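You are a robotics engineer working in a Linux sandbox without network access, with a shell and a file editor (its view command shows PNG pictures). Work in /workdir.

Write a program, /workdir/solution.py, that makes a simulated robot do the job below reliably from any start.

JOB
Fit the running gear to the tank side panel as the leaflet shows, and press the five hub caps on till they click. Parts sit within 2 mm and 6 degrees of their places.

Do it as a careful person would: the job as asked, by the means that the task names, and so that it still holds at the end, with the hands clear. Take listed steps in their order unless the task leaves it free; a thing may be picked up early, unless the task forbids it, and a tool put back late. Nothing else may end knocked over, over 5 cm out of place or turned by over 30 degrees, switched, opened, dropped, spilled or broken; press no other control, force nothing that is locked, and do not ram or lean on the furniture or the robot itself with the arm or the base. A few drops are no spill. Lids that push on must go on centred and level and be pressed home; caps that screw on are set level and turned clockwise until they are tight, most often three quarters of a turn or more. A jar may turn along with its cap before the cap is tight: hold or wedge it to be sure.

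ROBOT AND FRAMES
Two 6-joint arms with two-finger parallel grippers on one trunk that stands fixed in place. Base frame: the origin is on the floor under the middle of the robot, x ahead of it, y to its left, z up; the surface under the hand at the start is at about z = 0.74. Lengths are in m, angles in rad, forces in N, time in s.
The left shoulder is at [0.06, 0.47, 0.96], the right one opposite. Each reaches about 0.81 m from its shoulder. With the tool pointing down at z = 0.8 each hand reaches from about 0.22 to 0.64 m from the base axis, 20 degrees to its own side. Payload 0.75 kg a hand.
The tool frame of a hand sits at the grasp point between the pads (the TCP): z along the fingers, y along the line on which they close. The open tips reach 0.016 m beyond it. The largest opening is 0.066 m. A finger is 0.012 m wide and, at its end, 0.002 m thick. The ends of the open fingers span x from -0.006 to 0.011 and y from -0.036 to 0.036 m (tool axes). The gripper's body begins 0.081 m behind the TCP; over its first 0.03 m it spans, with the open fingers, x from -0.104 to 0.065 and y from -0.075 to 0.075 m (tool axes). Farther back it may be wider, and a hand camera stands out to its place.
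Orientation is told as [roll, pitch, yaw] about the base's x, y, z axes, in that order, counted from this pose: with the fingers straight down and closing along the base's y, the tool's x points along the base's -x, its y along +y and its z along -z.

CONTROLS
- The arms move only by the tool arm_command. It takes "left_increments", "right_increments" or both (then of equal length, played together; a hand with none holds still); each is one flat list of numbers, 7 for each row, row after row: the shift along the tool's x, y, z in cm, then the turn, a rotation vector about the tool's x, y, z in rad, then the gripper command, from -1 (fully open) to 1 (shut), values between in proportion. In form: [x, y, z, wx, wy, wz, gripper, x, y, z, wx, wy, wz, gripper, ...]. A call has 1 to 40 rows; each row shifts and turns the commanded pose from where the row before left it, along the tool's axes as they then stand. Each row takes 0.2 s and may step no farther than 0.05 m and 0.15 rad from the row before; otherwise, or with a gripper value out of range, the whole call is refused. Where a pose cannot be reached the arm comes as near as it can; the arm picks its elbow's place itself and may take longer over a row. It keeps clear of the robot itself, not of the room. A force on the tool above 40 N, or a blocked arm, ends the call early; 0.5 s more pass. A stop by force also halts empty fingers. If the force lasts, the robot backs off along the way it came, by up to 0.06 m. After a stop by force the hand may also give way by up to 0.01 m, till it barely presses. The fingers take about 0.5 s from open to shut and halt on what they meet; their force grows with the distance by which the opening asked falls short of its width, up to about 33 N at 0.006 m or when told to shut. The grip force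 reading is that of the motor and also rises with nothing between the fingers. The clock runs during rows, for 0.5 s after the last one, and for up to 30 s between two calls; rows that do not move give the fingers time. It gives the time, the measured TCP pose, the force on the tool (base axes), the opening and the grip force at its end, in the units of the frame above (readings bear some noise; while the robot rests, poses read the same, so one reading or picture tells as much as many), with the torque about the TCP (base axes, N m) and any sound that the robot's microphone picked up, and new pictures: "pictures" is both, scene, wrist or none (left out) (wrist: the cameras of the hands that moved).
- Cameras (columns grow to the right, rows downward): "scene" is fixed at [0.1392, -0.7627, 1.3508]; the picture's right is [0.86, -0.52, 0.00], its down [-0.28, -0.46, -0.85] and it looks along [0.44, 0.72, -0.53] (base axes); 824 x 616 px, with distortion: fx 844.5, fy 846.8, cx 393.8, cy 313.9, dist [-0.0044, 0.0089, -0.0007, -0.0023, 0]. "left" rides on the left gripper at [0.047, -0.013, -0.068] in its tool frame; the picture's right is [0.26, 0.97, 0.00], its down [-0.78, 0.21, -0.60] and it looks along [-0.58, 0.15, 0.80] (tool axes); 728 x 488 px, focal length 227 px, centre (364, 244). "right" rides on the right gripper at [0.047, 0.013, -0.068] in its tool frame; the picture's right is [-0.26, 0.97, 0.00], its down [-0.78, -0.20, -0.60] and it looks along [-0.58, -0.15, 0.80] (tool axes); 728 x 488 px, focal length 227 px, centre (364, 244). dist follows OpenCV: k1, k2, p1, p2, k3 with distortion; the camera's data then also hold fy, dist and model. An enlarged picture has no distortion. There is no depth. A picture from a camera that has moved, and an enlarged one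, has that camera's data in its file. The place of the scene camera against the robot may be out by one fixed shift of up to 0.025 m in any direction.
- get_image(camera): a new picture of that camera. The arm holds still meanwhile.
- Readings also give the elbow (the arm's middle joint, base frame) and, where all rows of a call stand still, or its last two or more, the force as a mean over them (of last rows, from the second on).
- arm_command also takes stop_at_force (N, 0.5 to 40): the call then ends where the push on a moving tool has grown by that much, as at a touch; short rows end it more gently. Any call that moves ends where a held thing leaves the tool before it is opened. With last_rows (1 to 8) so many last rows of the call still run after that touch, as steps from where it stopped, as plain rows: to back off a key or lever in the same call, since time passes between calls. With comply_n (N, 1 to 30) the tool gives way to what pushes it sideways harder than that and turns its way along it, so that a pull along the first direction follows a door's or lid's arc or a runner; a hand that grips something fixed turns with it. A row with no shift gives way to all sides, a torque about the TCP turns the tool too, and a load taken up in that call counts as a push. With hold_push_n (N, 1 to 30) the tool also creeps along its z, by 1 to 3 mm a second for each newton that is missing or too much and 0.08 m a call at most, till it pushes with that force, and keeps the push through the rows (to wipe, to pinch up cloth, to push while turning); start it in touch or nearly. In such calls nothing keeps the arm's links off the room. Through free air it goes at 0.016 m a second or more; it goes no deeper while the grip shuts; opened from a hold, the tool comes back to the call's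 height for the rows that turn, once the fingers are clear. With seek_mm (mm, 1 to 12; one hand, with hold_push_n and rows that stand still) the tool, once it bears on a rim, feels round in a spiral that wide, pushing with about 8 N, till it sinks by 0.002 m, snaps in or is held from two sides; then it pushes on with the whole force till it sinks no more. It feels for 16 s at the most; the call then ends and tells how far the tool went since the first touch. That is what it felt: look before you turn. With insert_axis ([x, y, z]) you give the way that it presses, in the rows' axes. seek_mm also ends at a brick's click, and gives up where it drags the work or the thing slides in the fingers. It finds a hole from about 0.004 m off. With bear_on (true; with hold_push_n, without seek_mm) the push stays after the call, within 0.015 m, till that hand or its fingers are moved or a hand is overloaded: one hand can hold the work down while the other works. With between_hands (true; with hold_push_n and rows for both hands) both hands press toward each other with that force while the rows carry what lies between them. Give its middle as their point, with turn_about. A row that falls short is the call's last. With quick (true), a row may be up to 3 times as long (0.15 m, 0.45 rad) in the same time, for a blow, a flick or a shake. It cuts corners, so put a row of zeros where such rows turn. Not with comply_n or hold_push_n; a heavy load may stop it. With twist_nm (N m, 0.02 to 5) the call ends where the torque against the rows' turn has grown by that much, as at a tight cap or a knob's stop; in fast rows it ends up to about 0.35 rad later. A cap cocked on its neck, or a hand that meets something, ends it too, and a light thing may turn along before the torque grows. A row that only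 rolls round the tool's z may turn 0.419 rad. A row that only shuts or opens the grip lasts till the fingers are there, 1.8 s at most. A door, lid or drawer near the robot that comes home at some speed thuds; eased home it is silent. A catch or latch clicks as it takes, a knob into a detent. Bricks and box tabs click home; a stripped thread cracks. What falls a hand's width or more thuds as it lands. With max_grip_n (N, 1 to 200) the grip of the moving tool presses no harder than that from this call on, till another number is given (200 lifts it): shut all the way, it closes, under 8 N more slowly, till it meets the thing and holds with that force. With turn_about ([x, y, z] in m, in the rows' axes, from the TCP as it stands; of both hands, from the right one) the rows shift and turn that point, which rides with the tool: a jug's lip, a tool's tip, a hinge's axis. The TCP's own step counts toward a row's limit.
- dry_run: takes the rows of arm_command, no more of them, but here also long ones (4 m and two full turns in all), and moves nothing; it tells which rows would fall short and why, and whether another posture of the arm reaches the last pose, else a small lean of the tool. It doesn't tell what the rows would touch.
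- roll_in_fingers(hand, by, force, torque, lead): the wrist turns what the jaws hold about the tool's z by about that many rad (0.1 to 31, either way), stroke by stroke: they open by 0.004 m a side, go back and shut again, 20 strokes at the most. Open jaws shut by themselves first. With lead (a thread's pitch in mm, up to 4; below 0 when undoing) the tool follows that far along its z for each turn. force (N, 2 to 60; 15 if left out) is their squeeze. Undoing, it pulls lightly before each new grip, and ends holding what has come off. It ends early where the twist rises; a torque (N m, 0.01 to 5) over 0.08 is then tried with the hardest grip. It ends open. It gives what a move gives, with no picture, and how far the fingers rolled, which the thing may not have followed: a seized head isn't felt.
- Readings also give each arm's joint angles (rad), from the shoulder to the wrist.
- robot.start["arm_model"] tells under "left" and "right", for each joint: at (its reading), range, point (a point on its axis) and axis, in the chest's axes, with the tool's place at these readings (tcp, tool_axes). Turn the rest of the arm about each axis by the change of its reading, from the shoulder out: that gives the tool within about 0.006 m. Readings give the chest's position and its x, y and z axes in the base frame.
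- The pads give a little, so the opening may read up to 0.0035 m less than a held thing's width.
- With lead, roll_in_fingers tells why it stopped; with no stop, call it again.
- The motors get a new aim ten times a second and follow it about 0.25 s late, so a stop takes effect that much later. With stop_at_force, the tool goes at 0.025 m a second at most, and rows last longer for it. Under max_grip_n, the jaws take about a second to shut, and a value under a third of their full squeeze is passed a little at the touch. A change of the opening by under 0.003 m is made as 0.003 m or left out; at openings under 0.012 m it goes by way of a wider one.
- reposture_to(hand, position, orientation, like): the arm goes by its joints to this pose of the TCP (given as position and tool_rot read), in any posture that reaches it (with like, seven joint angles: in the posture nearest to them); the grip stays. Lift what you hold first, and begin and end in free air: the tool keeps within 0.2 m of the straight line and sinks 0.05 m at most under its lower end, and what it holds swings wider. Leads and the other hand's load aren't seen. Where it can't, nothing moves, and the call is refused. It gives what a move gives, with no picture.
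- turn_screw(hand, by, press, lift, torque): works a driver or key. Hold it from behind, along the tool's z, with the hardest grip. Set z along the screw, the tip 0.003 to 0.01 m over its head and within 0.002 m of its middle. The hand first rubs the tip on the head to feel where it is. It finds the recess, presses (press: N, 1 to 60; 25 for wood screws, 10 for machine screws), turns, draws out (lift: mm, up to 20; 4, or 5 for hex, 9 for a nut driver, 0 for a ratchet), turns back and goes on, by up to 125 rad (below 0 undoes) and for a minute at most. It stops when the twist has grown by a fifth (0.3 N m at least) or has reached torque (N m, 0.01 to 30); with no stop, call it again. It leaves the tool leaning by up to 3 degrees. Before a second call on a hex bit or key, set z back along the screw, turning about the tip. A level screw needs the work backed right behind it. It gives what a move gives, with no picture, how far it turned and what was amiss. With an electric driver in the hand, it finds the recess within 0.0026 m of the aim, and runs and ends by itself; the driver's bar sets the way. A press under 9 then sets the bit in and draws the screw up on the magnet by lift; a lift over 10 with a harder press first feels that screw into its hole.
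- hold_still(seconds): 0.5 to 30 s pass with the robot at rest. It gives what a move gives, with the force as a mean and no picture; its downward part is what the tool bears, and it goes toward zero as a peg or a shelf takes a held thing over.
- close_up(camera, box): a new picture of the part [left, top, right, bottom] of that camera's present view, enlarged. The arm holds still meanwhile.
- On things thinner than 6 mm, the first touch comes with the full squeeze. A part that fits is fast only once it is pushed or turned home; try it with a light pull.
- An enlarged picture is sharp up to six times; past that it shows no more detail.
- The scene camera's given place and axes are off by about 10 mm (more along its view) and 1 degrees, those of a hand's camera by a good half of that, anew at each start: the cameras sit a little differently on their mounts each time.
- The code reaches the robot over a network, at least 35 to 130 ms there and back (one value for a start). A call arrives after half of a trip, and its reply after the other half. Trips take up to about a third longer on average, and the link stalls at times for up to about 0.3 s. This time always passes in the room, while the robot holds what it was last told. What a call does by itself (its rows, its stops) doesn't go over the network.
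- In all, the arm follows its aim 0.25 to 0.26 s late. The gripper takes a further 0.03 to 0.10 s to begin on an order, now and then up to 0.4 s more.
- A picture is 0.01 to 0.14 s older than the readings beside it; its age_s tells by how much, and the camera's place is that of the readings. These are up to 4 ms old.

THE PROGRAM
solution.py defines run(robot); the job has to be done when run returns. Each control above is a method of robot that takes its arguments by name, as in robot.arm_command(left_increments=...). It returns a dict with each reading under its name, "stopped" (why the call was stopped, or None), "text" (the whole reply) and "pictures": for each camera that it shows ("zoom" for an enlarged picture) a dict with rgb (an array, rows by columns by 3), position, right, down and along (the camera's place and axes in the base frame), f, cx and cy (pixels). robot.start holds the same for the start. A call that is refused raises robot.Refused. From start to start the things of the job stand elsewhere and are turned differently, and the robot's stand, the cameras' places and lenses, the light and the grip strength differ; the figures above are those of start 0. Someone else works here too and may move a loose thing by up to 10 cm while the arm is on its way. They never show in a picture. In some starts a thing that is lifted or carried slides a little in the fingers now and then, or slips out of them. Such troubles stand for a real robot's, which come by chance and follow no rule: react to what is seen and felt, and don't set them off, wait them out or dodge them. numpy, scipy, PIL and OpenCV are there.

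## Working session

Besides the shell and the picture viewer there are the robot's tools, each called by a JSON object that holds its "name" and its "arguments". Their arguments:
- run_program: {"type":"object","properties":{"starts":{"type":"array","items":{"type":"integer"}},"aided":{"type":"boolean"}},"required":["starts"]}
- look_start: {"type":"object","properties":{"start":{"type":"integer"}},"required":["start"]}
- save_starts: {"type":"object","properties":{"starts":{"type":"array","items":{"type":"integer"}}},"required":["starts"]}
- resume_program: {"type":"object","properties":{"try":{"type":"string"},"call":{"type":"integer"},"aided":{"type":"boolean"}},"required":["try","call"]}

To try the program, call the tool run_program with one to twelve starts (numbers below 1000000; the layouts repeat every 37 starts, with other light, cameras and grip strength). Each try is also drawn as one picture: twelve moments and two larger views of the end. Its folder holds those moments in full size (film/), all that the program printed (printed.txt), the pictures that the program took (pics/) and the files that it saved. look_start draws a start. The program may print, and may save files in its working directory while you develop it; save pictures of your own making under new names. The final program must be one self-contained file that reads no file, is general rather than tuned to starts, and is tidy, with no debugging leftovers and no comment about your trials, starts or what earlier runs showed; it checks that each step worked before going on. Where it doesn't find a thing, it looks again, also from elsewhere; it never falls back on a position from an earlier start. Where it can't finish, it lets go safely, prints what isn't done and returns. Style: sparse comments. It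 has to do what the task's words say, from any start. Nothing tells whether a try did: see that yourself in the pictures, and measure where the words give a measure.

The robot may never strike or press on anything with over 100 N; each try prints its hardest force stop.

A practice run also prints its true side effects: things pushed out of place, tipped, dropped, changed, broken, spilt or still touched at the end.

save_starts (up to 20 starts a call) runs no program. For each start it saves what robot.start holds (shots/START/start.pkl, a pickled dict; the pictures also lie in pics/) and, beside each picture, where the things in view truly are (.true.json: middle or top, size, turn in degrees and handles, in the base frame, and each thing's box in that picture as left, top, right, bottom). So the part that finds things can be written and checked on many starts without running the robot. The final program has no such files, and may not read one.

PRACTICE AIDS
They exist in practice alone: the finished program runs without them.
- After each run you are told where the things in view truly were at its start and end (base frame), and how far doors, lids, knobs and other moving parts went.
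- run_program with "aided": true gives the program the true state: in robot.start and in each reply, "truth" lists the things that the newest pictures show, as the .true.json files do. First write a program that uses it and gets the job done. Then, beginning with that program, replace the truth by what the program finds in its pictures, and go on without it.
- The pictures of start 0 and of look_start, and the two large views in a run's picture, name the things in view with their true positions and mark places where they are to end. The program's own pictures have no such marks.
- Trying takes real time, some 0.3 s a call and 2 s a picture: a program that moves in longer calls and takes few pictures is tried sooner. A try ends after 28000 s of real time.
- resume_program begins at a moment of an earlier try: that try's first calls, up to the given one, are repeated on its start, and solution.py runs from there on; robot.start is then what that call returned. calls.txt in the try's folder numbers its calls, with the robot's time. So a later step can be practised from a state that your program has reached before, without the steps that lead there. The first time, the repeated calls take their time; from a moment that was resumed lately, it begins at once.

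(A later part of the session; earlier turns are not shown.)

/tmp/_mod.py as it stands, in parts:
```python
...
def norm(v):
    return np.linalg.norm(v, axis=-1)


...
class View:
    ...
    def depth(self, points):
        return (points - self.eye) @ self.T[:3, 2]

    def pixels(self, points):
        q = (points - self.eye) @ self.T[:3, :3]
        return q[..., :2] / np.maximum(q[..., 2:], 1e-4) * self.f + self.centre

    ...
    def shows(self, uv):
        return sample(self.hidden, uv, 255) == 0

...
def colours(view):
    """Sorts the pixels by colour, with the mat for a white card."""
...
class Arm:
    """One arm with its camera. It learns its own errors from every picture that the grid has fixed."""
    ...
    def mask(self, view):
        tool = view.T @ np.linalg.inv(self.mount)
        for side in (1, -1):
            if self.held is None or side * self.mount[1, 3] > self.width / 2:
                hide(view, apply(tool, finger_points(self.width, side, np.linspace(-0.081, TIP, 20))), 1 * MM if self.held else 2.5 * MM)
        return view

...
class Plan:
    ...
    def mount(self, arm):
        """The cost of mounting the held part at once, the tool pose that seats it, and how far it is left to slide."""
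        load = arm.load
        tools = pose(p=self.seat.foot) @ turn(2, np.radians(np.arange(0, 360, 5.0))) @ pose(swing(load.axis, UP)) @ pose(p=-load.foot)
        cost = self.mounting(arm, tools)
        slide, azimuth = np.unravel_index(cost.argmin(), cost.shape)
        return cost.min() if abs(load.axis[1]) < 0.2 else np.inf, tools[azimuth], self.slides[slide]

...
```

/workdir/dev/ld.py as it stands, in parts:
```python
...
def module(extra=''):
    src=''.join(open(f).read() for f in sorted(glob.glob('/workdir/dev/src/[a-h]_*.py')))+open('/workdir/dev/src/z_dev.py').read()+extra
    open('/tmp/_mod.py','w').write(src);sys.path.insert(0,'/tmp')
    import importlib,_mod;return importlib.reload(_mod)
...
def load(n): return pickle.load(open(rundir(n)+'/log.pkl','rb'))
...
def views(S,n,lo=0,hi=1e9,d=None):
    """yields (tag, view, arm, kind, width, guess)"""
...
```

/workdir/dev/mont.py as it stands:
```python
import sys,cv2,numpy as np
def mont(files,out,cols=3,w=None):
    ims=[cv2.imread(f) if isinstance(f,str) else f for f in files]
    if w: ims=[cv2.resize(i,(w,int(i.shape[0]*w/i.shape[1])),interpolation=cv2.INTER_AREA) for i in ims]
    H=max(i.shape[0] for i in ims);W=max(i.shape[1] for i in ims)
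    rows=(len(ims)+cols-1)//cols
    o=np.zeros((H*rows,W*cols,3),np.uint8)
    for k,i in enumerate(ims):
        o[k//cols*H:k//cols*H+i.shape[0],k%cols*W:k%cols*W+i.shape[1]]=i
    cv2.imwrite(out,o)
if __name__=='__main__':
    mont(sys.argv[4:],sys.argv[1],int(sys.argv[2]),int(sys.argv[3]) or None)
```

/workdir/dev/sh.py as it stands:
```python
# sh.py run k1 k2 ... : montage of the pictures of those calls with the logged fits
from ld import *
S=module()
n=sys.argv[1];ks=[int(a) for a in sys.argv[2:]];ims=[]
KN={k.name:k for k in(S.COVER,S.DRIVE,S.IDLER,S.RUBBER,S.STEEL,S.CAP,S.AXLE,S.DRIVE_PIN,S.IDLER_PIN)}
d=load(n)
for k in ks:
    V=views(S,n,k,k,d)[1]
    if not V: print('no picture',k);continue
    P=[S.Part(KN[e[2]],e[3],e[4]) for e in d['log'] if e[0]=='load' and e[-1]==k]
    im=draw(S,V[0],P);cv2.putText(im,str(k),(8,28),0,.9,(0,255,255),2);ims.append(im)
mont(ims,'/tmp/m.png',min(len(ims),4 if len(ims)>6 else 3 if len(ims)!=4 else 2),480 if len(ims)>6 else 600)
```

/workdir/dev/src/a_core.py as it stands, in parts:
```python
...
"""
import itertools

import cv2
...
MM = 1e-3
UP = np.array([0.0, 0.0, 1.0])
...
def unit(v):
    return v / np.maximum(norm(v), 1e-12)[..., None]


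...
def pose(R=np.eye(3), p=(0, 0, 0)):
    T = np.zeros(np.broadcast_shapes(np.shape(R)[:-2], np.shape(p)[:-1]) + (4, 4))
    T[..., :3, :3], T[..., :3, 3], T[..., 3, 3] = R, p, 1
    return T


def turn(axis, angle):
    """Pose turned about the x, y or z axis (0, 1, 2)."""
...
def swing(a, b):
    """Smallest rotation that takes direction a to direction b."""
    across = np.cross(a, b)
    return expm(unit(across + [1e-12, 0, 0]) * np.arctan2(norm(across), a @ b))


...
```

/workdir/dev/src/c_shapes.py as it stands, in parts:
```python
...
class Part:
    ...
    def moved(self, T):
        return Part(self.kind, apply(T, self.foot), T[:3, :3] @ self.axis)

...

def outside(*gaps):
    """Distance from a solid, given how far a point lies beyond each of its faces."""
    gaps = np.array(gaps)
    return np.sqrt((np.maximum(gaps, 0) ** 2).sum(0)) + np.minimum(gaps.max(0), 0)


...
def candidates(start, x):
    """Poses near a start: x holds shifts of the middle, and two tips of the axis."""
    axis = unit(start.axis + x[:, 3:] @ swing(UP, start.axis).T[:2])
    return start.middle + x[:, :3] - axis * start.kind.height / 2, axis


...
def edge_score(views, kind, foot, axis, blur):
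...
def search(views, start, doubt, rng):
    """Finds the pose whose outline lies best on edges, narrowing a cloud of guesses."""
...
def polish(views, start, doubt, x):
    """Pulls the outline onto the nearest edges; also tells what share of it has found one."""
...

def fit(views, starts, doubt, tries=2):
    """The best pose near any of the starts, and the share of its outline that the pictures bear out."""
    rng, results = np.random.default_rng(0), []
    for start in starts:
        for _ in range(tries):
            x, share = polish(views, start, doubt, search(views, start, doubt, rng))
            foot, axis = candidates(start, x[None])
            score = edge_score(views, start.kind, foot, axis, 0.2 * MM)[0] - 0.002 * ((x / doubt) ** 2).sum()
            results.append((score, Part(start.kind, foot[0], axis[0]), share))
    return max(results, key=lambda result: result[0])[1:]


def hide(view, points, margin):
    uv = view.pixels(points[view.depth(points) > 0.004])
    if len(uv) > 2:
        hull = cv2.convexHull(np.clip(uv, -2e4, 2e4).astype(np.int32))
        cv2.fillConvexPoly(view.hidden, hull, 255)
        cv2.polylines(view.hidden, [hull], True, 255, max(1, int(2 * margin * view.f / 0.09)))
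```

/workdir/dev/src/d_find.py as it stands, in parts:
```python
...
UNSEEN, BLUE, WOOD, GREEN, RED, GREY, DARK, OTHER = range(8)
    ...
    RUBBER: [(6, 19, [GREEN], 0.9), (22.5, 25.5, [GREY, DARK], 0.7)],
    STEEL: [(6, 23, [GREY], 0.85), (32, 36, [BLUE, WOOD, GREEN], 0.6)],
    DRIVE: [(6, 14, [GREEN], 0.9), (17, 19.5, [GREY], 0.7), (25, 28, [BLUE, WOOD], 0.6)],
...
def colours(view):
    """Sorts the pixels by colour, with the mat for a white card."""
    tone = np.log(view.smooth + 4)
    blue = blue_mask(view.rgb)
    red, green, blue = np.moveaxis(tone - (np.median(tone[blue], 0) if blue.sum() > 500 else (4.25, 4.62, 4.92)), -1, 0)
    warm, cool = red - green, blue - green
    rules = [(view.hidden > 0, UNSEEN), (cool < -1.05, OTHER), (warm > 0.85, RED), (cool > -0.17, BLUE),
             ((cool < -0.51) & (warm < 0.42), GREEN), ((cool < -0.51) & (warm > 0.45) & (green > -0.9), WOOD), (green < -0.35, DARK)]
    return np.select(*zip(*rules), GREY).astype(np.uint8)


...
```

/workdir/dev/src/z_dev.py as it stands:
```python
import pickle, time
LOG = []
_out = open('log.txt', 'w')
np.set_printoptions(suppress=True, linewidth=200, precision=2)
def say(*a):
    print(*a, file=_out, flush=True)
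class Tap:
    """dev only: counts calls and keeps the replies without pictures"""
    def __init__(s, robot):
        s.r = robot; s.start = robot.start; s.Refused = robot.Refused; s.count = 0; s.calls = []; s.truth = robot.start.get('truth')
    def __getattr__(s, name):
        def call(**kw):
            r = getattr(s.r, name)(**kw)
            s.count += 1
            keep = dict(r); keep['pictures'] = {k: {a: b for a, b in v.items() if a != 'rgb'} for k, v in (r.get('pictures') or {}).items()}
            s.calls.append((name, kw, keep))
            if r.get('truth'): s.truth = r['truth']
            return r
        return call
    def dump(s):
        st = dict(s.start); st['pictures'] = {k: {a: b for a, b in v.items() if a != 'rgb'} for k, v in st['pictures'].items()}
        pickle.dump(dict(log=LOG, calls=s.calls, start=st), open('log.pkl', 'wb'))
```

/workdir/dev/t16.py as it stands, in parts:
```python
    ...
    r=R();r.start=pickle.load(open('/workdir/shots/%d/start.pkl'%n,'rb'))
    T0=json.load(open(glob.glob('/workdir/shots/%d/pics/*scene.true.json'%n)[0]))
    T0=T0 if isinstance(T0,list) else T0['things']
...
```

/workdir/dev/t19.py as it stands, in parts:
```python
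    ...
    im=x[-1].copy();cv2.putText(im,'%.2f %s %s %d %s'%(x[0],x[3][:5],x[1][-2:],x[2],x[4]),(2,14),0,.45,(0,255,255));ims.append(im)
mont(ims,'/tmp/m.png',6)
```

```bash
cd /workdir/dev; cat > t20.py <<'E'
from ld import *
import collections
sets=collections.Counter();ims=[]
for n in range(37):
    f=glob.glob('/workdir/shots/%d/pics/*scene.true.json'%n)[0]
    T=json.load(open(f));T=T if isinstance(T,list) else T['things']
    sets[tuple(sorted(collections.Counter(t['name'] for t in T).items()))]+=1
    if n in (2,7,13,21,27,35):
        im=cv2.imread(f.replace('.true.json','.png'));ims.append(cv2.resize(im[30:400,300:780],None,fx=1.35,fy=1.35,interpolation=cv2.INTER_CUBIC))
for k,v in sets.items():print(v,k)
print(T[0])
mont(ims,'/tmp/m.png',3)
E
python3 t20.py
```

```text
25 (('drive wheel', 1), ('final drive cover', 1), ('hub cap', 5), ('rubber-tyred road wheel', 2), ('small idler wheel', 1), ('steel-rimmed road wheel', 3), ('tank side panel', 1), ('wheels project board', 1))
10 (('drive wheel', 1), ('final drive cover', 1), ('hub cap', 5), ('rubber-tyred road wheel', 2), ('small idler wheel', 1), ('steel-rimmed road wheel', 3), ('tank side panel', 1), ('wheels leaflet', 1), ('wheels project board', 1))
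1 (('drive wheel', 1), ('duster', 1), ('final drive cover', 1), ('hub cap', 5), ('rubber-tyred road wheel', 2), ('small idler wheel', 1), ('steel-rimmed road wheel', 3), ('tank side panel', 1), ('wheels project board', 1))
1 (('drive wheel', 1), ('final drive cover', 1), ('hub cap', 4), ('rubber-tyred road wheel', 2), ('small idler wheel', 1), ('steel-rimmed road wheel', 3), ('tank side panel', 1), ('wheels leaflet', 1), ('wheels project board', 1))
{'name': 'rubber-tyred road wheel', 'centre': [0.603, -0.336, 0.759], 'size': [0.052, 0.052, 0.022], 'yaw': 32.0, 'tilt': 0, 'foot_top_z': [0.748, 0.77], 'box': [545, 441, 608, 492]}
```

View /tmp/m.png

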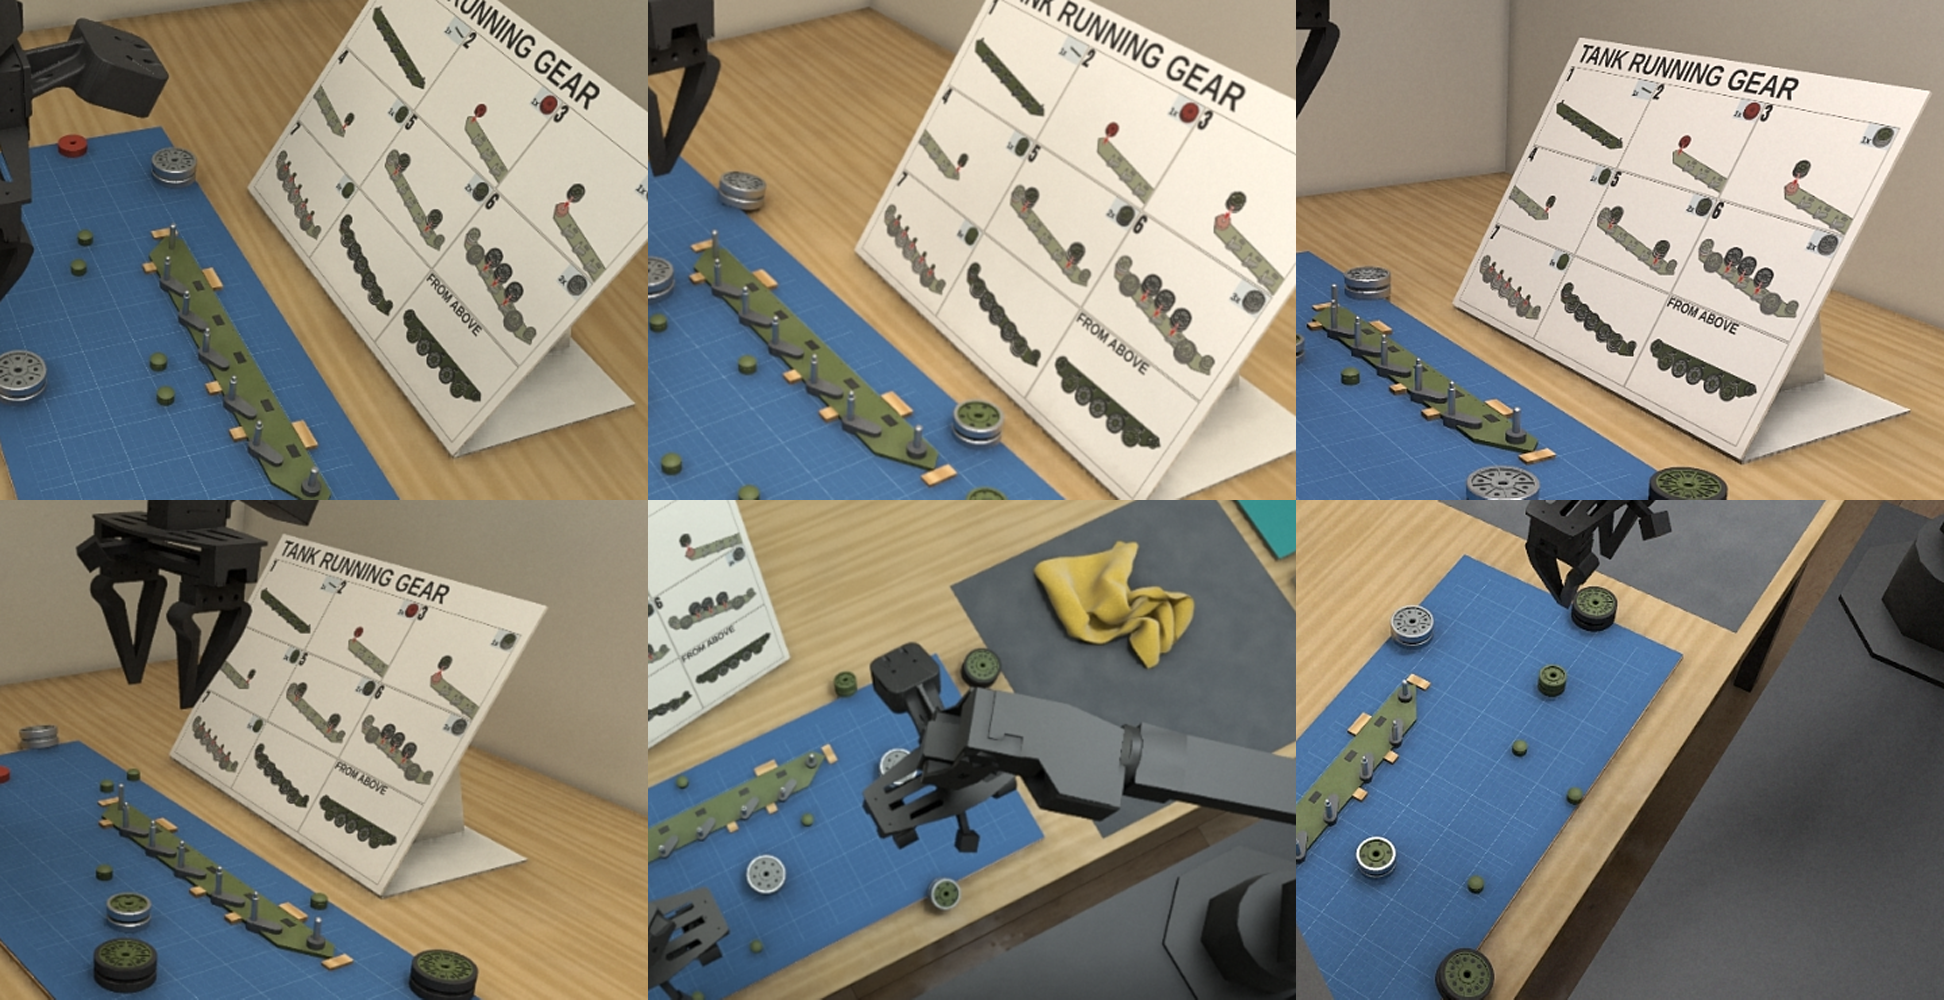

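```bash
cd /workdir/dev; cat > t21.py <<'E'
from ld import *
S=module();S.say=lambda *a:0
K={'final':S.COVER,'drive':S.DRIVE,'small':S.IDLER,'rubber-tyred':S.RUBBER,'steel-rimmed':S.STEEL,'hub':S.CAP}
PAL=np.array([(0,0,0),(255,120,0),(60,150,220),(0,200,0),(0,0,255),(200,200,200),(80,80,80),(255,0,255)],np.uint8)
def crop(v,c0):
    c=v.pixels(c0);h=.05*v.f/v.depth(c0);M=np.array([[80/h,0,80-c[0]*80/h],[0,80/h,80-c[1]*80/h]])
    return np.hstack([cv2.warpAffine(i,M,(160,160),flags=cv2.INTER_NEAREST) for i in(v.rgb[...,::-1].copy(),PAL[S.colours(v)])])
d,V=views(S,'012_start61');_,T0,b=[e for e in d['log'] if e[0]=='truth'][0]
for t in T0: print(t['name'],np.round((np.array(t['centre'])-b-[0,0,.748])*1e3),t.get('tilt'))
c=np.array([.029,.2,.011]);ims=[]
for v in V:
    if v.kind=='look' and v.fixed and v.depth(c)>.05 and v.shows(v.pixels(c[None]))[0] and S.norm(v.eye-c)<.33:
        im=crop(v,c);cv2.putText(im,'%d %s'%(v.k,v.tag[0]),(2,14),0,.45,(0,255,255));ims.append(im)
mont(ims[:12],'/tmp/m.png',4)
# range of part positions
P=[]
for n in range(37):
    T=json.load(open(glob.glob('/workdir/shots/%d/pics/*scene.true.json'%n)[0]));T=T if isinstance(T,list) else T['things']
    b=np.array([t for t in T if 'board' in t['name']][0]['centre'])*[1,1,0]
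    P+=[np.r_[(np.array(t['centre'])-b-[0,0,.748])*1e3,t['tilt'],t['size'][0]*1e3,n] for t in T if t['name'].split()[0] in K]
P=np.array(P);print(P.min(0),P.max(0));print(np.round(P[(P[:,3]>3)&(P[:,4]<20)]))
E
python3 t21.py
```

```text
rubber-tyred road wheel [ -18. -422.    7.] 10
steel-rimmed road wheel [-17. -69.  11.] 0
steel-rimmed road wheel [ 105. -399.   11.] 0
steel-rimmed road wheel [104. 412.   8.] 13
rubber-tyred road wheel [ 44. 229.  11.] 0
final drive cover [  9. 358.   5.] 0
drive wheel [-140. -164.   10.] 0
small idler wheel [ -70. -279.   10.] 0
hub cap [141. -39.   6.] 0
hub cap [ 5. 50.  6.] 0
hub cap [114. 264.   6.] 0
hub cap [-134. -254.    6.] 0
hub cap [-124.  199.    6.] 0
wheels project board [ 0.  0. -2.] 0
tank side panel [72.  0. 18.] 0
[-179. -458.   -2.    0.   16.    0.] [180. 415.  11. 180.  52.  36.]
[[-166. -120.    0.   90.   16.    0.]
 [ 165.  -76.    0.   90.   16.    0.]
 [-177.   94.   -2.  180.   16.    1.]
 [ 158.  -50.    1.   37.   16.    5.]
 [ 174. -112.   -2.  180.   16.    5.]
 [-179. -208.   -2.  180.   16.    8.]
 [ 166.  137.    0.   90.   16.   12.]
 [-158. -112.    1.   44.   16.   14.]
 [-164.  201.    0.   90.   16.   14.]
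 [ 180.   35.   -2.  180.   16.   15.]
 [-166.  131.    0.   90.   16.   16.]
 [ 174.  148.   -2.  180.   16.   18.]
 [-176.   29.   -2.  180.   16.   30.]
 [ 176.  224.   -2.  180.   16.   32.]
 [-172.  221.   -2.  180.   16.   33.]]
```

View /tmp/m.png

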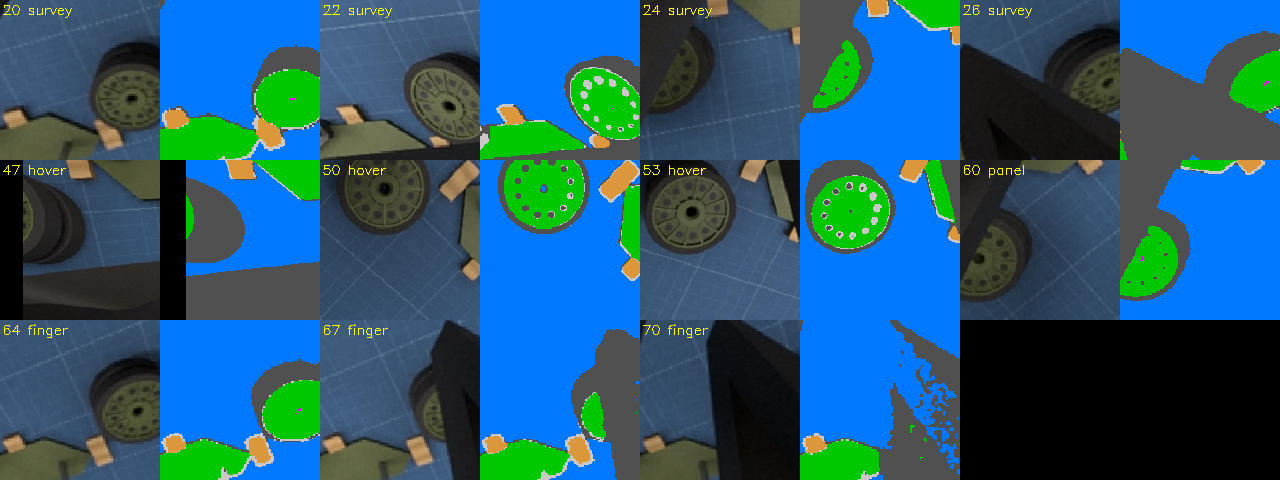

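```bash
cd /workdir/dev; python3 - <<'E'
import re
s=open('src/d_find.py').read()
s=s.replace("STEEL: [(6, 23, [GREY], 0.85), (32, 36, [BLUE, WOOD, GREEN], 0.6)],","STEEL: [(6, 23, [GREY], 0.85), (32, 36, [BLUE, WOOD, GREEN], 0.8)],")
s=s.replace("((cool < -0.51) & (warm < 0.42), GREEN), ((cool < -0.51) & (warm > 0.45) & (green > -0.9), WOOD), (green < -0.35, DARK)]",
 "((cool < -0.51) & (warm < 0.42) & (green < 0.55), GREEN), ((cool < -0.51) & (green > -0.9), WOOD), (green < -0.35, DARK)]")
open('src/d_find.py','w').write(s)
E
python3 t19.py
```

```text
   r:0.71/2/15 s:0.99/5/2 s:0.99/4/2 s:1.00/5/2 r:0.95/4/1 f:1.00/4/1 d:0.91/3/3 i:0.98/5/3 h:0.94/3/1 h:0.99/4/2 h:0.93/2/4 h:0.99/5/4 h:0.99/6/5 2.4s 0.40/view
   r:0.97/2/2 s:1.00/6/1 s:1.00/4/2 s:1.00/4/1 r:0.91/4/1 f:1.00/6/1 d:0.97/6/2 i:0.97/5/3 h:0.99/3/1 h:0.99/7/5 h:0.99/4/4 h:0.99/6/4 h:0.99/5/2 2.5s 0.41/view
   r:0.92/6/3 s:1.00/5/1 s:0.99/5/5 s:1.00/5/2 r:0.91/4/1 f:1.00/4/1 d:0.97/5/1 i:0.97/4/2 h:0.99/7/4 h:0.99/4/2 h:0.99/4/2 h:0.99/5/4 h:0.99/6/7 2.5s 0.41/view
   r:0.86/6/1 s:0.99/3/3 s:1.00/5/1 s:1.00/3/1 r:0.91/6/2 f:1.00/3/2 d:0.97/4/1 i:0.98/5/2 h:0.99/6/3 h:0.99/5/5 h:0.99/4/3 h:0.99/4/3 h:0.97/4/1 2.5s 0.40/view
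   r:0.92/5/0 s:1.00/3/1 s:1.00/5/1 s:1.00/6/1 r:0.88/4/2 f:1.00/6/2 d:0.94/6/1 i:0.98/4/0 h:0.99/5/5 h:0.99/5/3 h:0.99/3/1 h:0.99/6/3 h:0.99/4/3 2.4s 0.40/view
   r:0.00/0/0 s:1.00/4/1 s:0.99/3/5 s:0.99/2/2 r:0.93/4/3 f:1.00/6/2 d:0.96/6/2 i:0.99/5/1 h:0.99/4/3 h:0.98/4/6 h:0.99/4/6 h:0.99/4/3 h:0.99/3/5 2.5s 0.41/view
   r:0.91/2/2 s:0.99/4/1 s:1.00/4/1 s:0.99/2/14 r:0.95/3/4 f:1.00/4/1 d:0.94/2/0 i:0.96/3/2 h:1.00/4/3 h:0.99/4/5 h:0.99/2/5 h:0.99/3/5 h:0.99/6/5 2.3s 0.40/view
   r:0.88/4/2 s:0.99/4/5 s:0.77/3/8 s:1.00/4/2 r:0.94/3/2 f:1.00/6/2 d:0.95/4/1 i:0.98/5/3 h:0.99/4/2 h:0.99/4/2 h:0.99/3/0 h:0.99/3/5 h:0.99/7/6 2.2s 0.38/view
447 160 41
```

View /tmp/m.png

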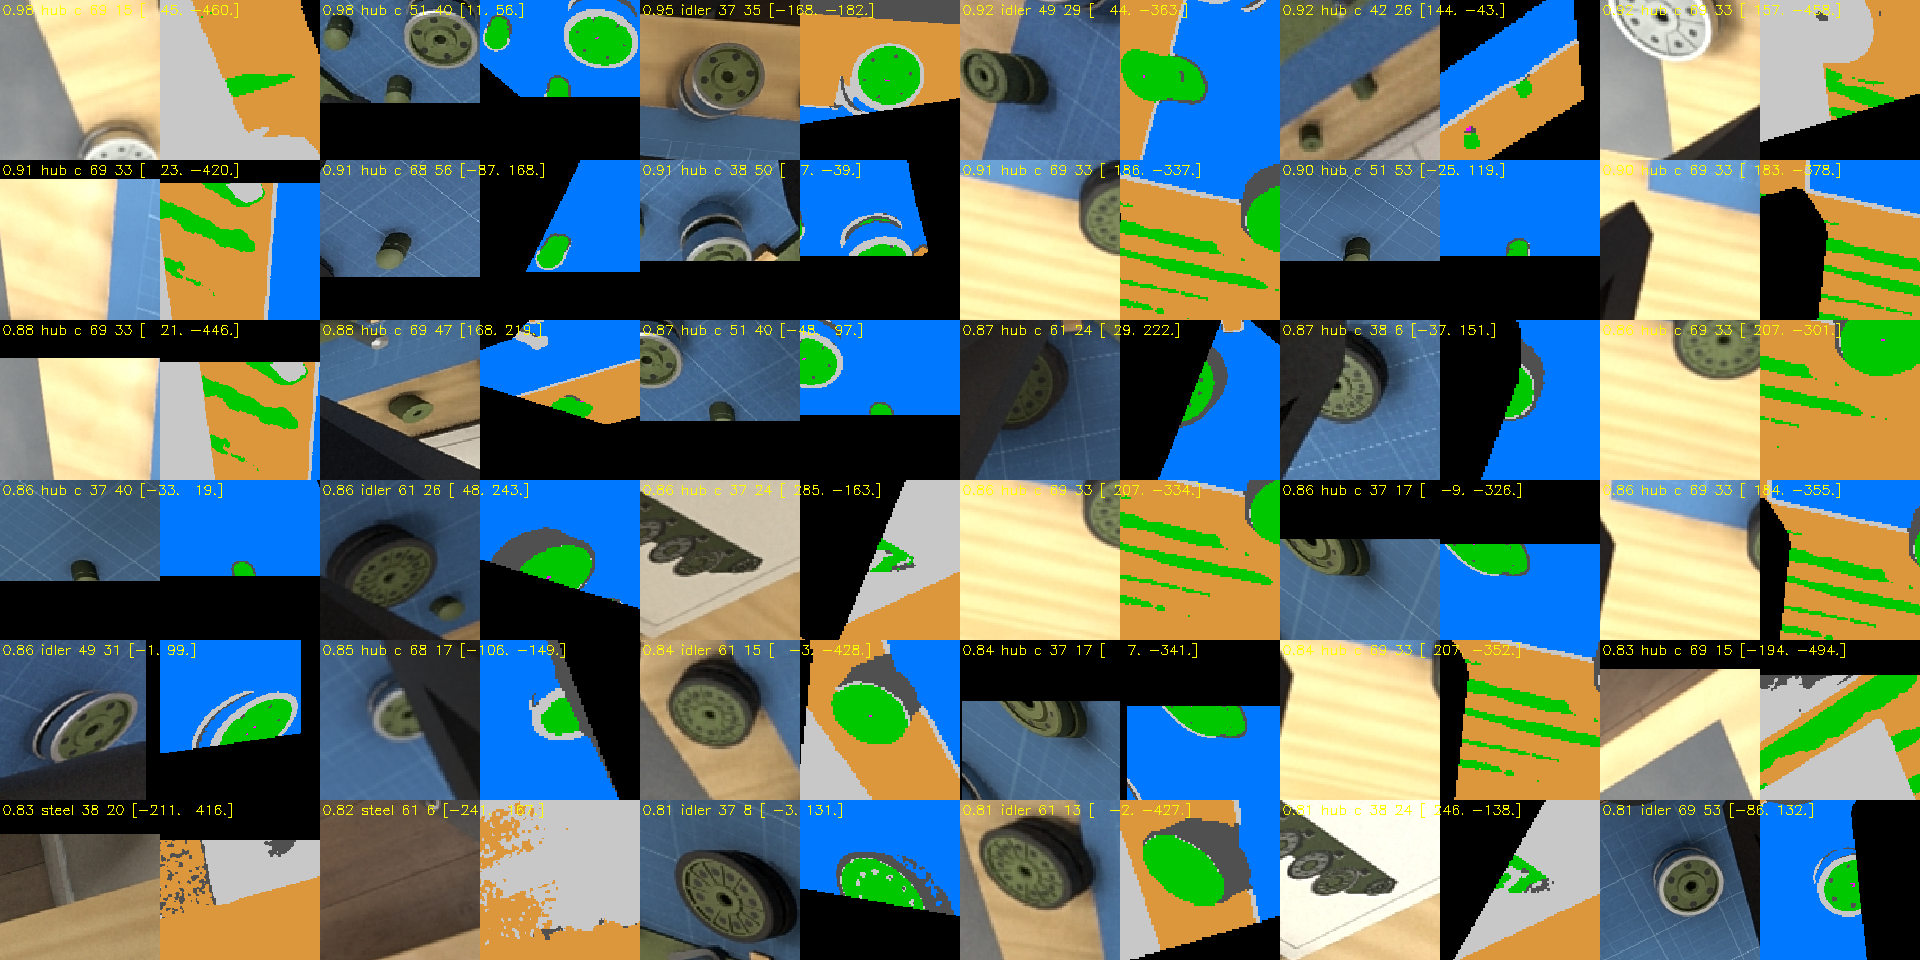

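```bash
cd /workdir/dev; cat t12.py; grep -n "hub cap" -A14 ../runs/013_start13/log.txt | grep -v "^--" | sed -n 1,110p | cut -c1-190
```

```text
from ld import *
import time
S=module()
K={'final':S.COVER,'drive':S.DRIVE,'small':S.IDLER,'rubber-tyred':S.RUBBER,'steel-rimmed':S.STEEL,'hub':S.CAP}
ims=[];rng=np.random.default_rng(0)
for R in RUNS[:8]:
    d,V=views(S,R);b=[e for e in d['log'] if e[0]=='truth'][0][2]
    for v in V:
        if v.tag[0]!='hover' or v.kind!='zoom':continue
        t=v.tag[1];k=K[t['name'].split()[0]];p=np.array(t['centre'])-b-[0,0,.748]
        for side in(1,-1):pass
        t0=time.time()
        p0=p+rng.normal(0,.002,3)
        axes=[S.UP]
        if t['tilt']>3: axes=[S.unit(np.array([np.cos(a)*np.sin(np.radians(t['tilt'])),np.sin(a)*np.sin(np.radians(t['tilt'])),np.cos(np.radians(t['tilt']))])) for a in np.arange(8)*np.pi/4]
        P,sh=S.fit([v],[S.Part(k,p0-a*k.height/2,a) for a in axes],np.array([.003,.003,.003,.1,.1]) if len(axes)==1 else np.array([.003,.003,.003,.25,.25]),1)
        print(R[4:],t['name'][:8],'%3d'%t['tilt'],(P.middle-p)*1e3,'%.1f'%np.degrees(P.tilt),'%.2f'%sh,'low %.1f'%(P.lowest*1e3),'%.1fs'%(time.time()-t0),v.fixed)
        if k is S.CAP or t['tilt']>3: ims.append(draw(S,v,[P])[:,120:-120])
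mont(ims[:30],'/tmp/m.png',6,320)
157:pick hub cap [22.  6.  6.] [0. 0. 1.] left cost 3.5 pitch -4.499999999999993 [-0.8   1.18  0.78 -0.01  1.15  2.32] # 328
158-  seen [-0.09  0.93 -0.23] share 0.63 True tool off [-0.8   0.86 53.66]
159-  seen [ 0.14 -0.46 -0.72] share 0.46 True tool off [ 0.09 -0.39 21.17]
160-  seen [ 0.29 -0.   -0.11] share 0.35 True tool off [-0.3   0.04  8.53]
161-SETBACK the part is no longer there
162:pick hub cap [22.05  6.47  6.  ] [0. 0. 1.] left cost 3.6 pitch 9.000000000000007 [-0.81  1.15  0.84  0.06  1.07 -0.87] # 339
163-  seen [ 0.01 -0.14  0.23] share 0.93 True tool off [-0.35 -0.31 54.45]
164-  seen [0.09 0.03 0.09] share 0.79 True tool off [-1.05  0.28 19.18]
165-  seen [-0.07 -0.02  0.14] share 0.65 True tool off [-1.61  0.57  5.68]
166-  grip [-0.45 -0.   -0.63  0.3   1.11  1.91]
167-  load [ 2.51  0.4  11.94] [ 8.4  -0.22] share 0.81 True w 15.0 at [24.16  6.55 58.9 ] tilt 1.1 # 354
168:mount hub cap 2 cost 2.3 0 [-0.66  1.02  0.98 -0.07  1.01 -0.01]
169-  load [ 2.44  0.46 12.16] [ 8.4  -0.47] share 0.80 True w 15.0 at [57.72 62.03 60.11] tilt 0.4 # 357
170-  over [ 1.32 -0.27 23.11]
171-  load [ 2.39  0.47 12.26] [ 8.41 -0.5 ] share 0.75 True w 15.0 at [57.14 62.22 47.88] tilt 0.1 # 360
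172-  over [ 0.74 -0.08 10.88]
173-  load [ 2.41  0.46 12.22] [ 8.46 -0.46] share 0.70 True w 15.0 at [56.66 62.54 42.46] tilt 0.1 # 363
174-  over [0.26 0.24 5.46]
175-  load [ 4.76 -0.56  8.25] [12.25  1.26] share 0.52 True w 15.0 at [53.64 63.3  35.39] tilt 4.3 # 366
176-  down [-2.76  1.    4.39] [1.0, -1.8, 5.2] []
177-  load [ 5.59 -0.93  6.81] [12.04  1.11] share 0.57 True w 15.0 at [52.89 63.51 36.51] tilt 3.8 # 369
178-  press 5 [-3.51  1.21  5.51] [-1.2, 1.1, 10.9] {'stopped': None}
179-  load [ 4.23 -0.36  8.85] [16.16  2.52] share 0.57 True w 15.0 at [53.8  63.04 33.76] tilt 8.1 # 372
180-  press 10 [-2.6   0.74  2.76] [5.1, -5.3, 14.7] {'stopped': None, 'heard': 'snap'}
181-  load [ 3.94 -0.22  9.13] [12.57  1.05] share 0.64 True w 15.0 at [54.46 62.91 33.16] tilt 4.1 # 375
182-  press 15 [-1.94  0.61  2.16] [8.7, -8.4, 20.2] {'stopped': None}
190:pick hub cap [-116.   68.    6.] [0. 0. 1.] left cost 3.9 pitch 9.000000000000007 [-0.91  0.74  1.67 -0.06  0.6  -0.04] # 389
191-  seen [-0.6   0.62 -0.13] share 0.90 True tool off [-1.2   0.88 55.03]
192-  seen [-0.   -0.02 -0.13] share 0.87 True tool off [-0.65  0.09 20.3 ]
193-  seen [ 0.03 -0.08 -0.23] share 0.86 True tool off [-0.18  0.44  8.22]
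194-  grip [-0.06 -0.06 -0.68 -0.29  0.1   0.68]
195-  load [ 3.47  0.34 12.24] [9.16 0.16] share 0.74 True w 14.4 at [-117.12   70.66   55.9 ] tilt 0.5 # 404
196:mount hub cap 3 cost 2.3 0 [-0.73  1.15  0.71 -0.07  1.13  0.  ]
197-  load [ 3.39  0.37 12.54] [ 8.66 -0.46] share 0.83 True w 14.4 at [57.52  8.98 57.6 ] tilt 0.5 # 407
198-  over [ 1.12  0.98 20.6 ]
199-  load [ 3.37  0.38 12.58] [ 8.69 -0.67] share 0.76 True w 14.4 at [57.3   6.71 48.77] tilt 0.0 # 410
200-  over [ 0.9  -1.29 11.77]
201-  load [ 3.48  0.33 12.41] [ 8.82 -0.52] share 0.74 True w 14.4 at [55.54  8.71 40.43] tilt 0.4 # 413
202-  over [-0.86  0.71  3.43]
203-  load [ 3.5   0.32 12.35] [ 8.85 -0.49] share 0.74 True w 14.4 at [55.67  8.62 38.7 ] tilt 0.4 # 416
204-  over [-0.73  0.62  1.7 ]
205-  load [ 3.48  0.34 12.4 ] [ 8.83 -0.51] share 0.72 True w 14.4 at [55.56  8.73 38.26] tilt 0.4 # 419
206-  over [-0.84  0.73  1.26]
207-  load [ 3.39  0.37 12.55] [ 8.63 -0.45] share 0.74 True w 14.4 at [57.25  7.21 47.03] tilt 0.5 # 422
208-  over [ 0.85 -0.79 10.03]
209-  load [ 3.41  0.37 12.51] [ 8.64 -0.47] share 0.77 True w 14.4 at [57.7   7.22 43.27] tilt 0.4 # 425
210-  over [ 1.3  -0.78  6.27]
236:pick hub cap [-137.  -97.    6.] [0. 0. 1.] left cost 5.4 pitch 22.500000000000007 [-1.12  0.97  1.25 -0.    0.55 -0.13] # 467
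237-  seen [-0.72  0.24 -0.17] share 0.83 True tool off [-2.7   0.53 54.  ]
238-  seen [ 0.    0.01 -0.07] share 0.84 True tool off [-0.72  1.48 19.5 ]
239-  seen [ 0.06 -0.01  0.15] share 0.82 True tool off [-0.74  1.55  6.96]
240-  grip [-0.19 -0.23  0.68 -4.1   0.74  3.54]
241-  load [ 3.54  0.3  13.49] [21.49  0.02] share 0.84 True w 14.6 at [-136.62  -97.5    57.65] tilt 1.4 # 482
242:mount hub cap 4 cost 2.1 0 [-0.81  1.18  0.71 -0.05  0.9  -0.03]
243-  load [ 3.46  0.34 13.78] [21.43 -0.05] share 0.71 True w 14.6 at [ 59.95 -54.97  58.15] tilt 0.1 # 485
244-  over [ 3.55  1.23 21.15]
245-  load [ 3.42  0.37 13.85] [21.5  0. ] share 0.73 True w 14.6 at [ 56.77 -55.25  46.11] tilt 0.2 # 488
246-  over [0.37 0.95 9.11]
247-  load [ 3.47  0.35 13.78] [21.57 -0.01] share 0.79 True w 14.6 at [ 55.67 -54.34  40.91] tilt 0.7 # 491
248-  over [-0.73  1.86  3.91]
249-  load [ 3.46  0.35 13.78] [21.58  0.04] share 0.74 True w 14.6 at [ 56.26 -56.03  39.75] tilt 0.3 # 494
250-  over [-0.14  0.17  2.75]
251-  load [ 3.53  0.32 13.66] [21.83  0.02] share 0.77 True w 14.6 at [ 57.69 -57.71  35.72] tilt 0.4 # 497
252-  down [ 1.29 -1.51  4.72] [0.8, -1.3, 8.2] []
253-  load [ 5.69 -0.25 10.63] [26.79 -3.28] share 0.41 True w 14.6 at [ 54.1  -53.76  33.78] tilt 6.2 # 500
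254-  press 5 [-2.3   2.44  2.78] [4.9, -6.4, 10.4] {'stopped': None}
255-  load [ 5.12 -0.39 10.6 ] [23.44  0.38] share 0.76 True w 14.6 at [ 54.13 -54.58  32.99] tilt 1.8 # 503
256-  press 10 [-2.27  1.62  1.99] [4.2, -5.6, 12.8] {'stopped': None, 'heard': 'snap'}
266:pick hub cap [ -93. -299.    6.] [0. 0. 1.] right cost 4.2 pitch 4.500000000000007 [ 0.68  0.62  1.9  -0.06  0.56 -0.04] # 520
267-  seen [-0.53 -0.4  -0.1 ] share 0.96 True tool off [-1.93  0.08 56.17]
268-  seen [-0.02  0.03  0.02] share 0.93 True tool off [ 1.32  1.98 21.27]
269-  seen [ 0.03  0.04 -0.03] share 0.93 True tool off [0.01 0.47 8.64]
270-  grip [-1.21 -0.76 -0.66 -1.57  2.39 -0.83]
271-  load [ 1.11 -0.1  12.06] [3.81 0.5 ] share 0.67 True w 14.8 at [ -93.21 -299.19   56.71] tilt 0.8 # 536
272:mount hub cap 5 cost 3.3 0 [ 0.77  1.27  0.49 -0.06  1.34 -0.04]
273-  load [ 1.07 -0.09 12.09] [3.86 0.28] share 0.73 True w 14.8 at [  57.06 -113.78   56.6 ] tilt 0.3 # 539
274-  over [ 0.66 -1.58 19.6 ]
275-  load [ 1.23  0.05 13.54] [10.64 -1.07] share 0.49 True w 14.8 at [  55.69 -113.93   43.65] tilt 7.2 # 542
276-  over [-0.71 -1.73  6.65]
277-  load [ 2.59  0.33 16.58] [-4.59  9.24] share 0.27 True w 14.8 at [  57.67 -112.8    38.98] tilt 18.0 # 545
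278-  over [ 1.27 -0.6   1.98]
279-  load [ 1.02 -0.25 16.09] [-25.15  12.13] share 0.63 True w 14.8 at [  49.11 -119.72   33.34] tilt 21.2 # 548
280-  over [-7.29 -7.52 -3.66]
281-  load [ 0.89 -0.27 16.51] [-25.63  12.2 ] share 0.72 True w 14.8 at [  -7.36 -163.8    35.89] tilt 3.2 # 551
282-  over [-63.76 -51.6   -1.11]
283-  load [ 0.79 -0.32 16.69] [-25.83  12.3 ] share 0.75 True w 14.8 at [ -11.96 -170.08   45.18] tilt 2.1 # 554
284-  over [-68.36 -57.88   8.18]
285-  load [ 0.69 -0.33 16.86] [-25.86  12.26] share 0.72 True w 14.8 at [ -23.18 -178.96   26.52] tilt 0.8 # 557
286-  over [-79.58 -66.76 -10.48]
```

```bash
cd /workdir/dev; python3 sh.py 013 363 366 372 375 494 497 500 503 536 539 542 545
```

```text
(no output)
```

View /tmp/m.png

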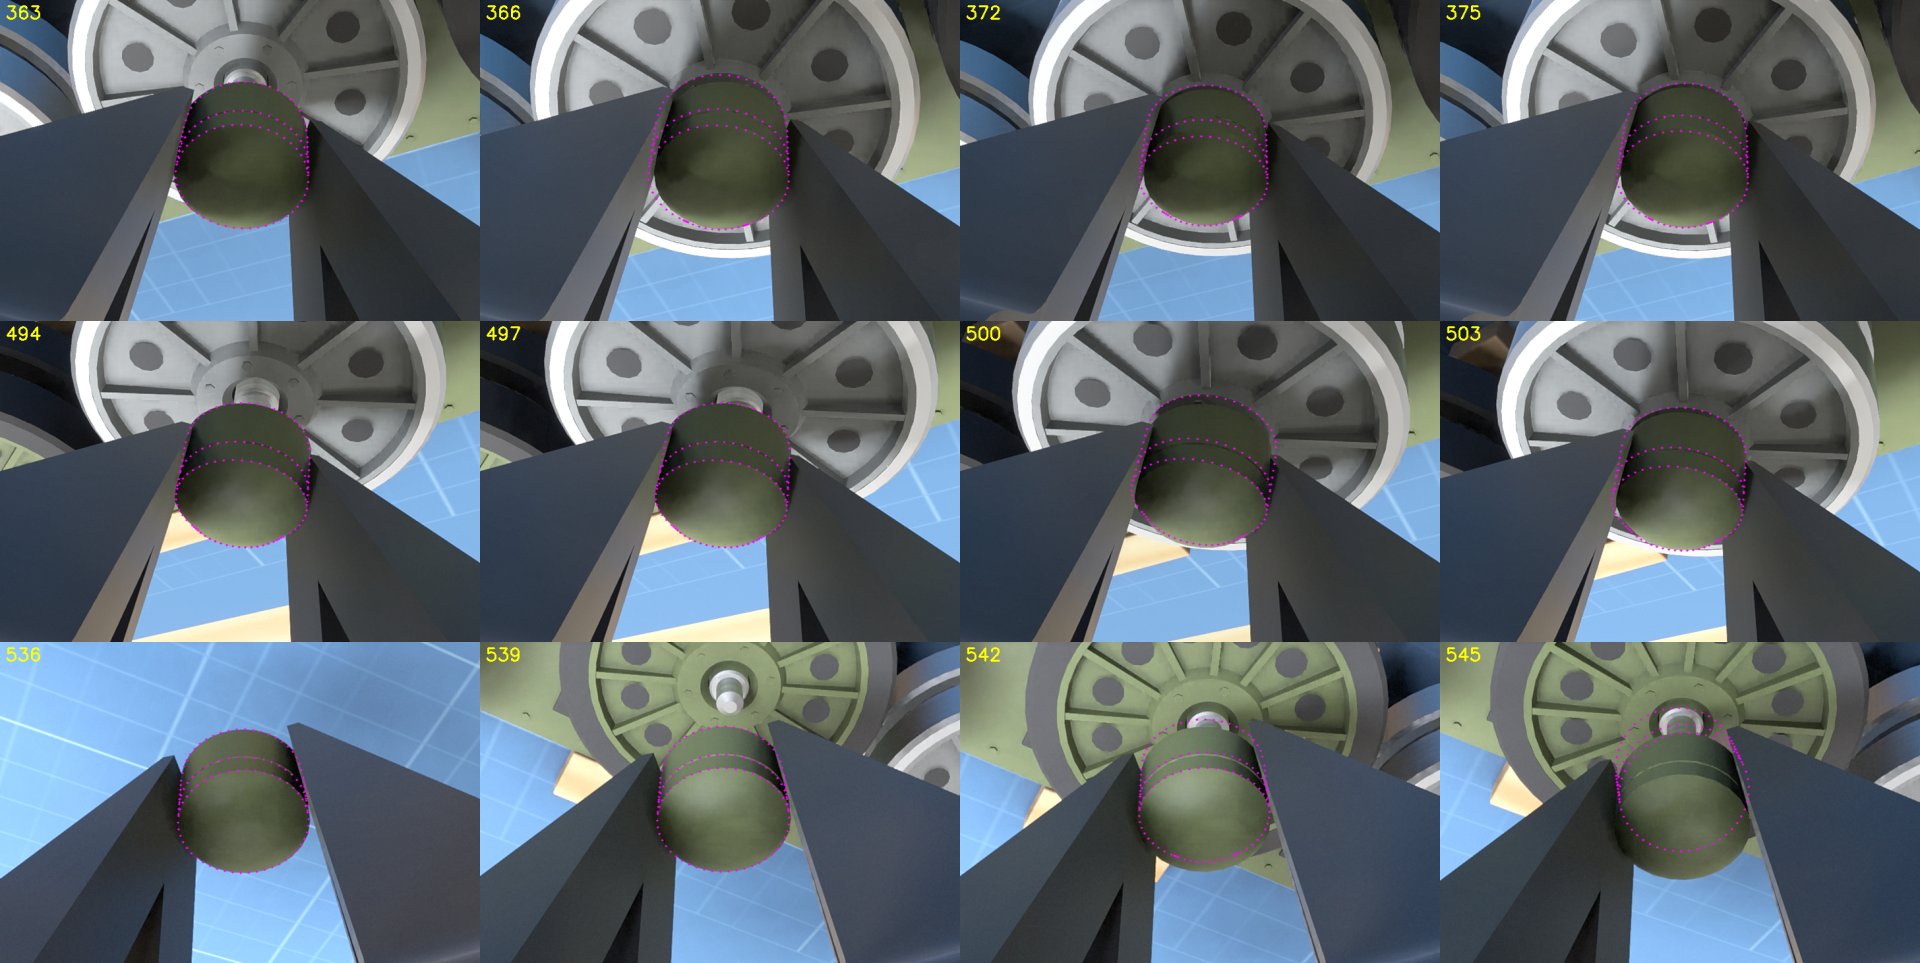

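```bash
cd /workdir/dev; python3 - <<'E'
s=open('src/c_shapes.py').read()
s=s.replace('''    """Poses near a start: x holds shifts of the middle, and two tips of the axis."""
    axis = unit(start.axis + x[:, 3:] @ swing(UP, start.axis).T[:2])
''','''    """Poses near a start: x holds shifts of the middle, then how far the axis tips about y and toward y."""
    forward = unit(np.cross(start.axis, (1e-4, 1, 0)))
    axis = unit(start.axis + x[:, 3:] @ np.array([forward, np.cross(start.axis, forward)]))
''')
a=s.index('def fit(views');b=s.index('def hide(')
s=s[:a]+'''def fit(views, starts, doubt, tries=2):
    """The best pose near any of the starts, with its score and the share of its outline that the pictures bear out."""
    rng, results = np.random.default_rng(0), []
    for start in starts:
        for x in [np.zeros(5)] + [search(views, start, doubt, rng) for _ in range(tries)]:
            x, share = polish(views, start, doubt, x)
            foot, axis = candidates(start, x[None])
            score = edge_score(views, start.kind, foot, axis, 0.2 * MM)[0] - 0.002 * ((x / doubt) ** 2).sum()
            results.append(Fit(Part(start.kind, foot[0], axis[0]), score, share))
    return max(results, key=lambda result: result.score)


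def doubt_of(shift, tip):
    return np.r_[np.broadcast_to(shift, 3) * MM, np.broadcast_to(tip, 2)]


'''+s[b:]
s=s.replace('''def outside(*gaps):''','''Fit = collections.namedtuple('Fit', 'part score share')


def outside(*gaps):''')
open('src/c_shapes.py','w').write(s)
s=open('src/a_core.py').read()
s=s.replace('import itertools\n','import collections\nimport itertools\n')
open('src/a_core.py','w').write(s)
s=open('src/d_find.py').read()
s=s.replace("((cool < -0.51) & (warm < 0.42) & (green < 0.55), GREEN)","((cool < -0.51) & (warm < 0.42) & (view.smooth[..., 0] < 215), GREEN)")
open('src/d_find.py','w').write(s)
E
cat > t22.py <<'E'
# in-hand fits in the tool frame: kept prior vs. wide search, and recovery from made-up slips
from ld import *
S=module();S.say=lambda *a:0
KN={k.name:k for k in(S.COVER,S.DRIVE,S.IDLER,S.RUBBER,S.STEEL,S.CAP)}
d,V=views(S,'013');V={v.k:v for v in V}
class R:pass
r=R();r.start=d['start'];r.start['pictures']={k:dict(v,rgb=None) for k,v in r.start['pictures'].items()}
L=[e for e in d['log'] if e[0]=='load'];rng=np.random.default_rng(1)
arms={n:S.Arm(r,n) for n in('left','right')}
prior=None;last=0
for e in L:
    k=e[-1];v=V[k];a=arms[e[1]];P=S.Part(KN[e[2]],e[3],e[4]).moved(a.mount@np.linalg.inv(v.T))
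    if k>548:break
    a.width=v.width;a.held=P;v.T=a.mount;a.mask(v)
    if k-last>8: prior=P
    last=k
    f=S.fit([v],[prior],S.doubt_of((1,.5,1),(.03,.02)),0)
    w=S.fit([v],[prior],S.doubt_of((4,.7,4),(.25,.03)),6)
    out=[]
    for i in range(3):
        sl=f.part.moved(S.pose(p=f.part.middle+rng.normal(0,.0025,3)*[1,0,1])@S.turn(1,rng.normal(0,.15))@S.pose(p=-f.part.middle))
        f2=S.fit([v],[sl],S.doubt_of((1,.5,1),(.03,.02)),0);w2=S.fit([v],[sl],S.doubt_of((4,.7,4),(.25,.03)),6)
        out.append('%.2f/%.2f>%.2f/%.2f e%.1f'%(f2.score,f2.share,w2.score,w2.share,S.norm(w2.part.foot-f.part.foot)*1e3))
    if e[2]=='hub cap' or k%3==0 and k%2:print(k,e[2][:5],'kept %.2f/%.2f d%.1f'%(f.score,f.share,S.norm(f.part.foot-prior.foot)*1e3),'wide %.2f/%.2f d%.1f |'%(w.score,w.share,S.norm(w.part.foot-prior.foot)*1e3),'  '.join(out))
    prior=f.part
E
python3 t22.py
```

```text
bash:  3495 Killed                     python3 t22.py
```

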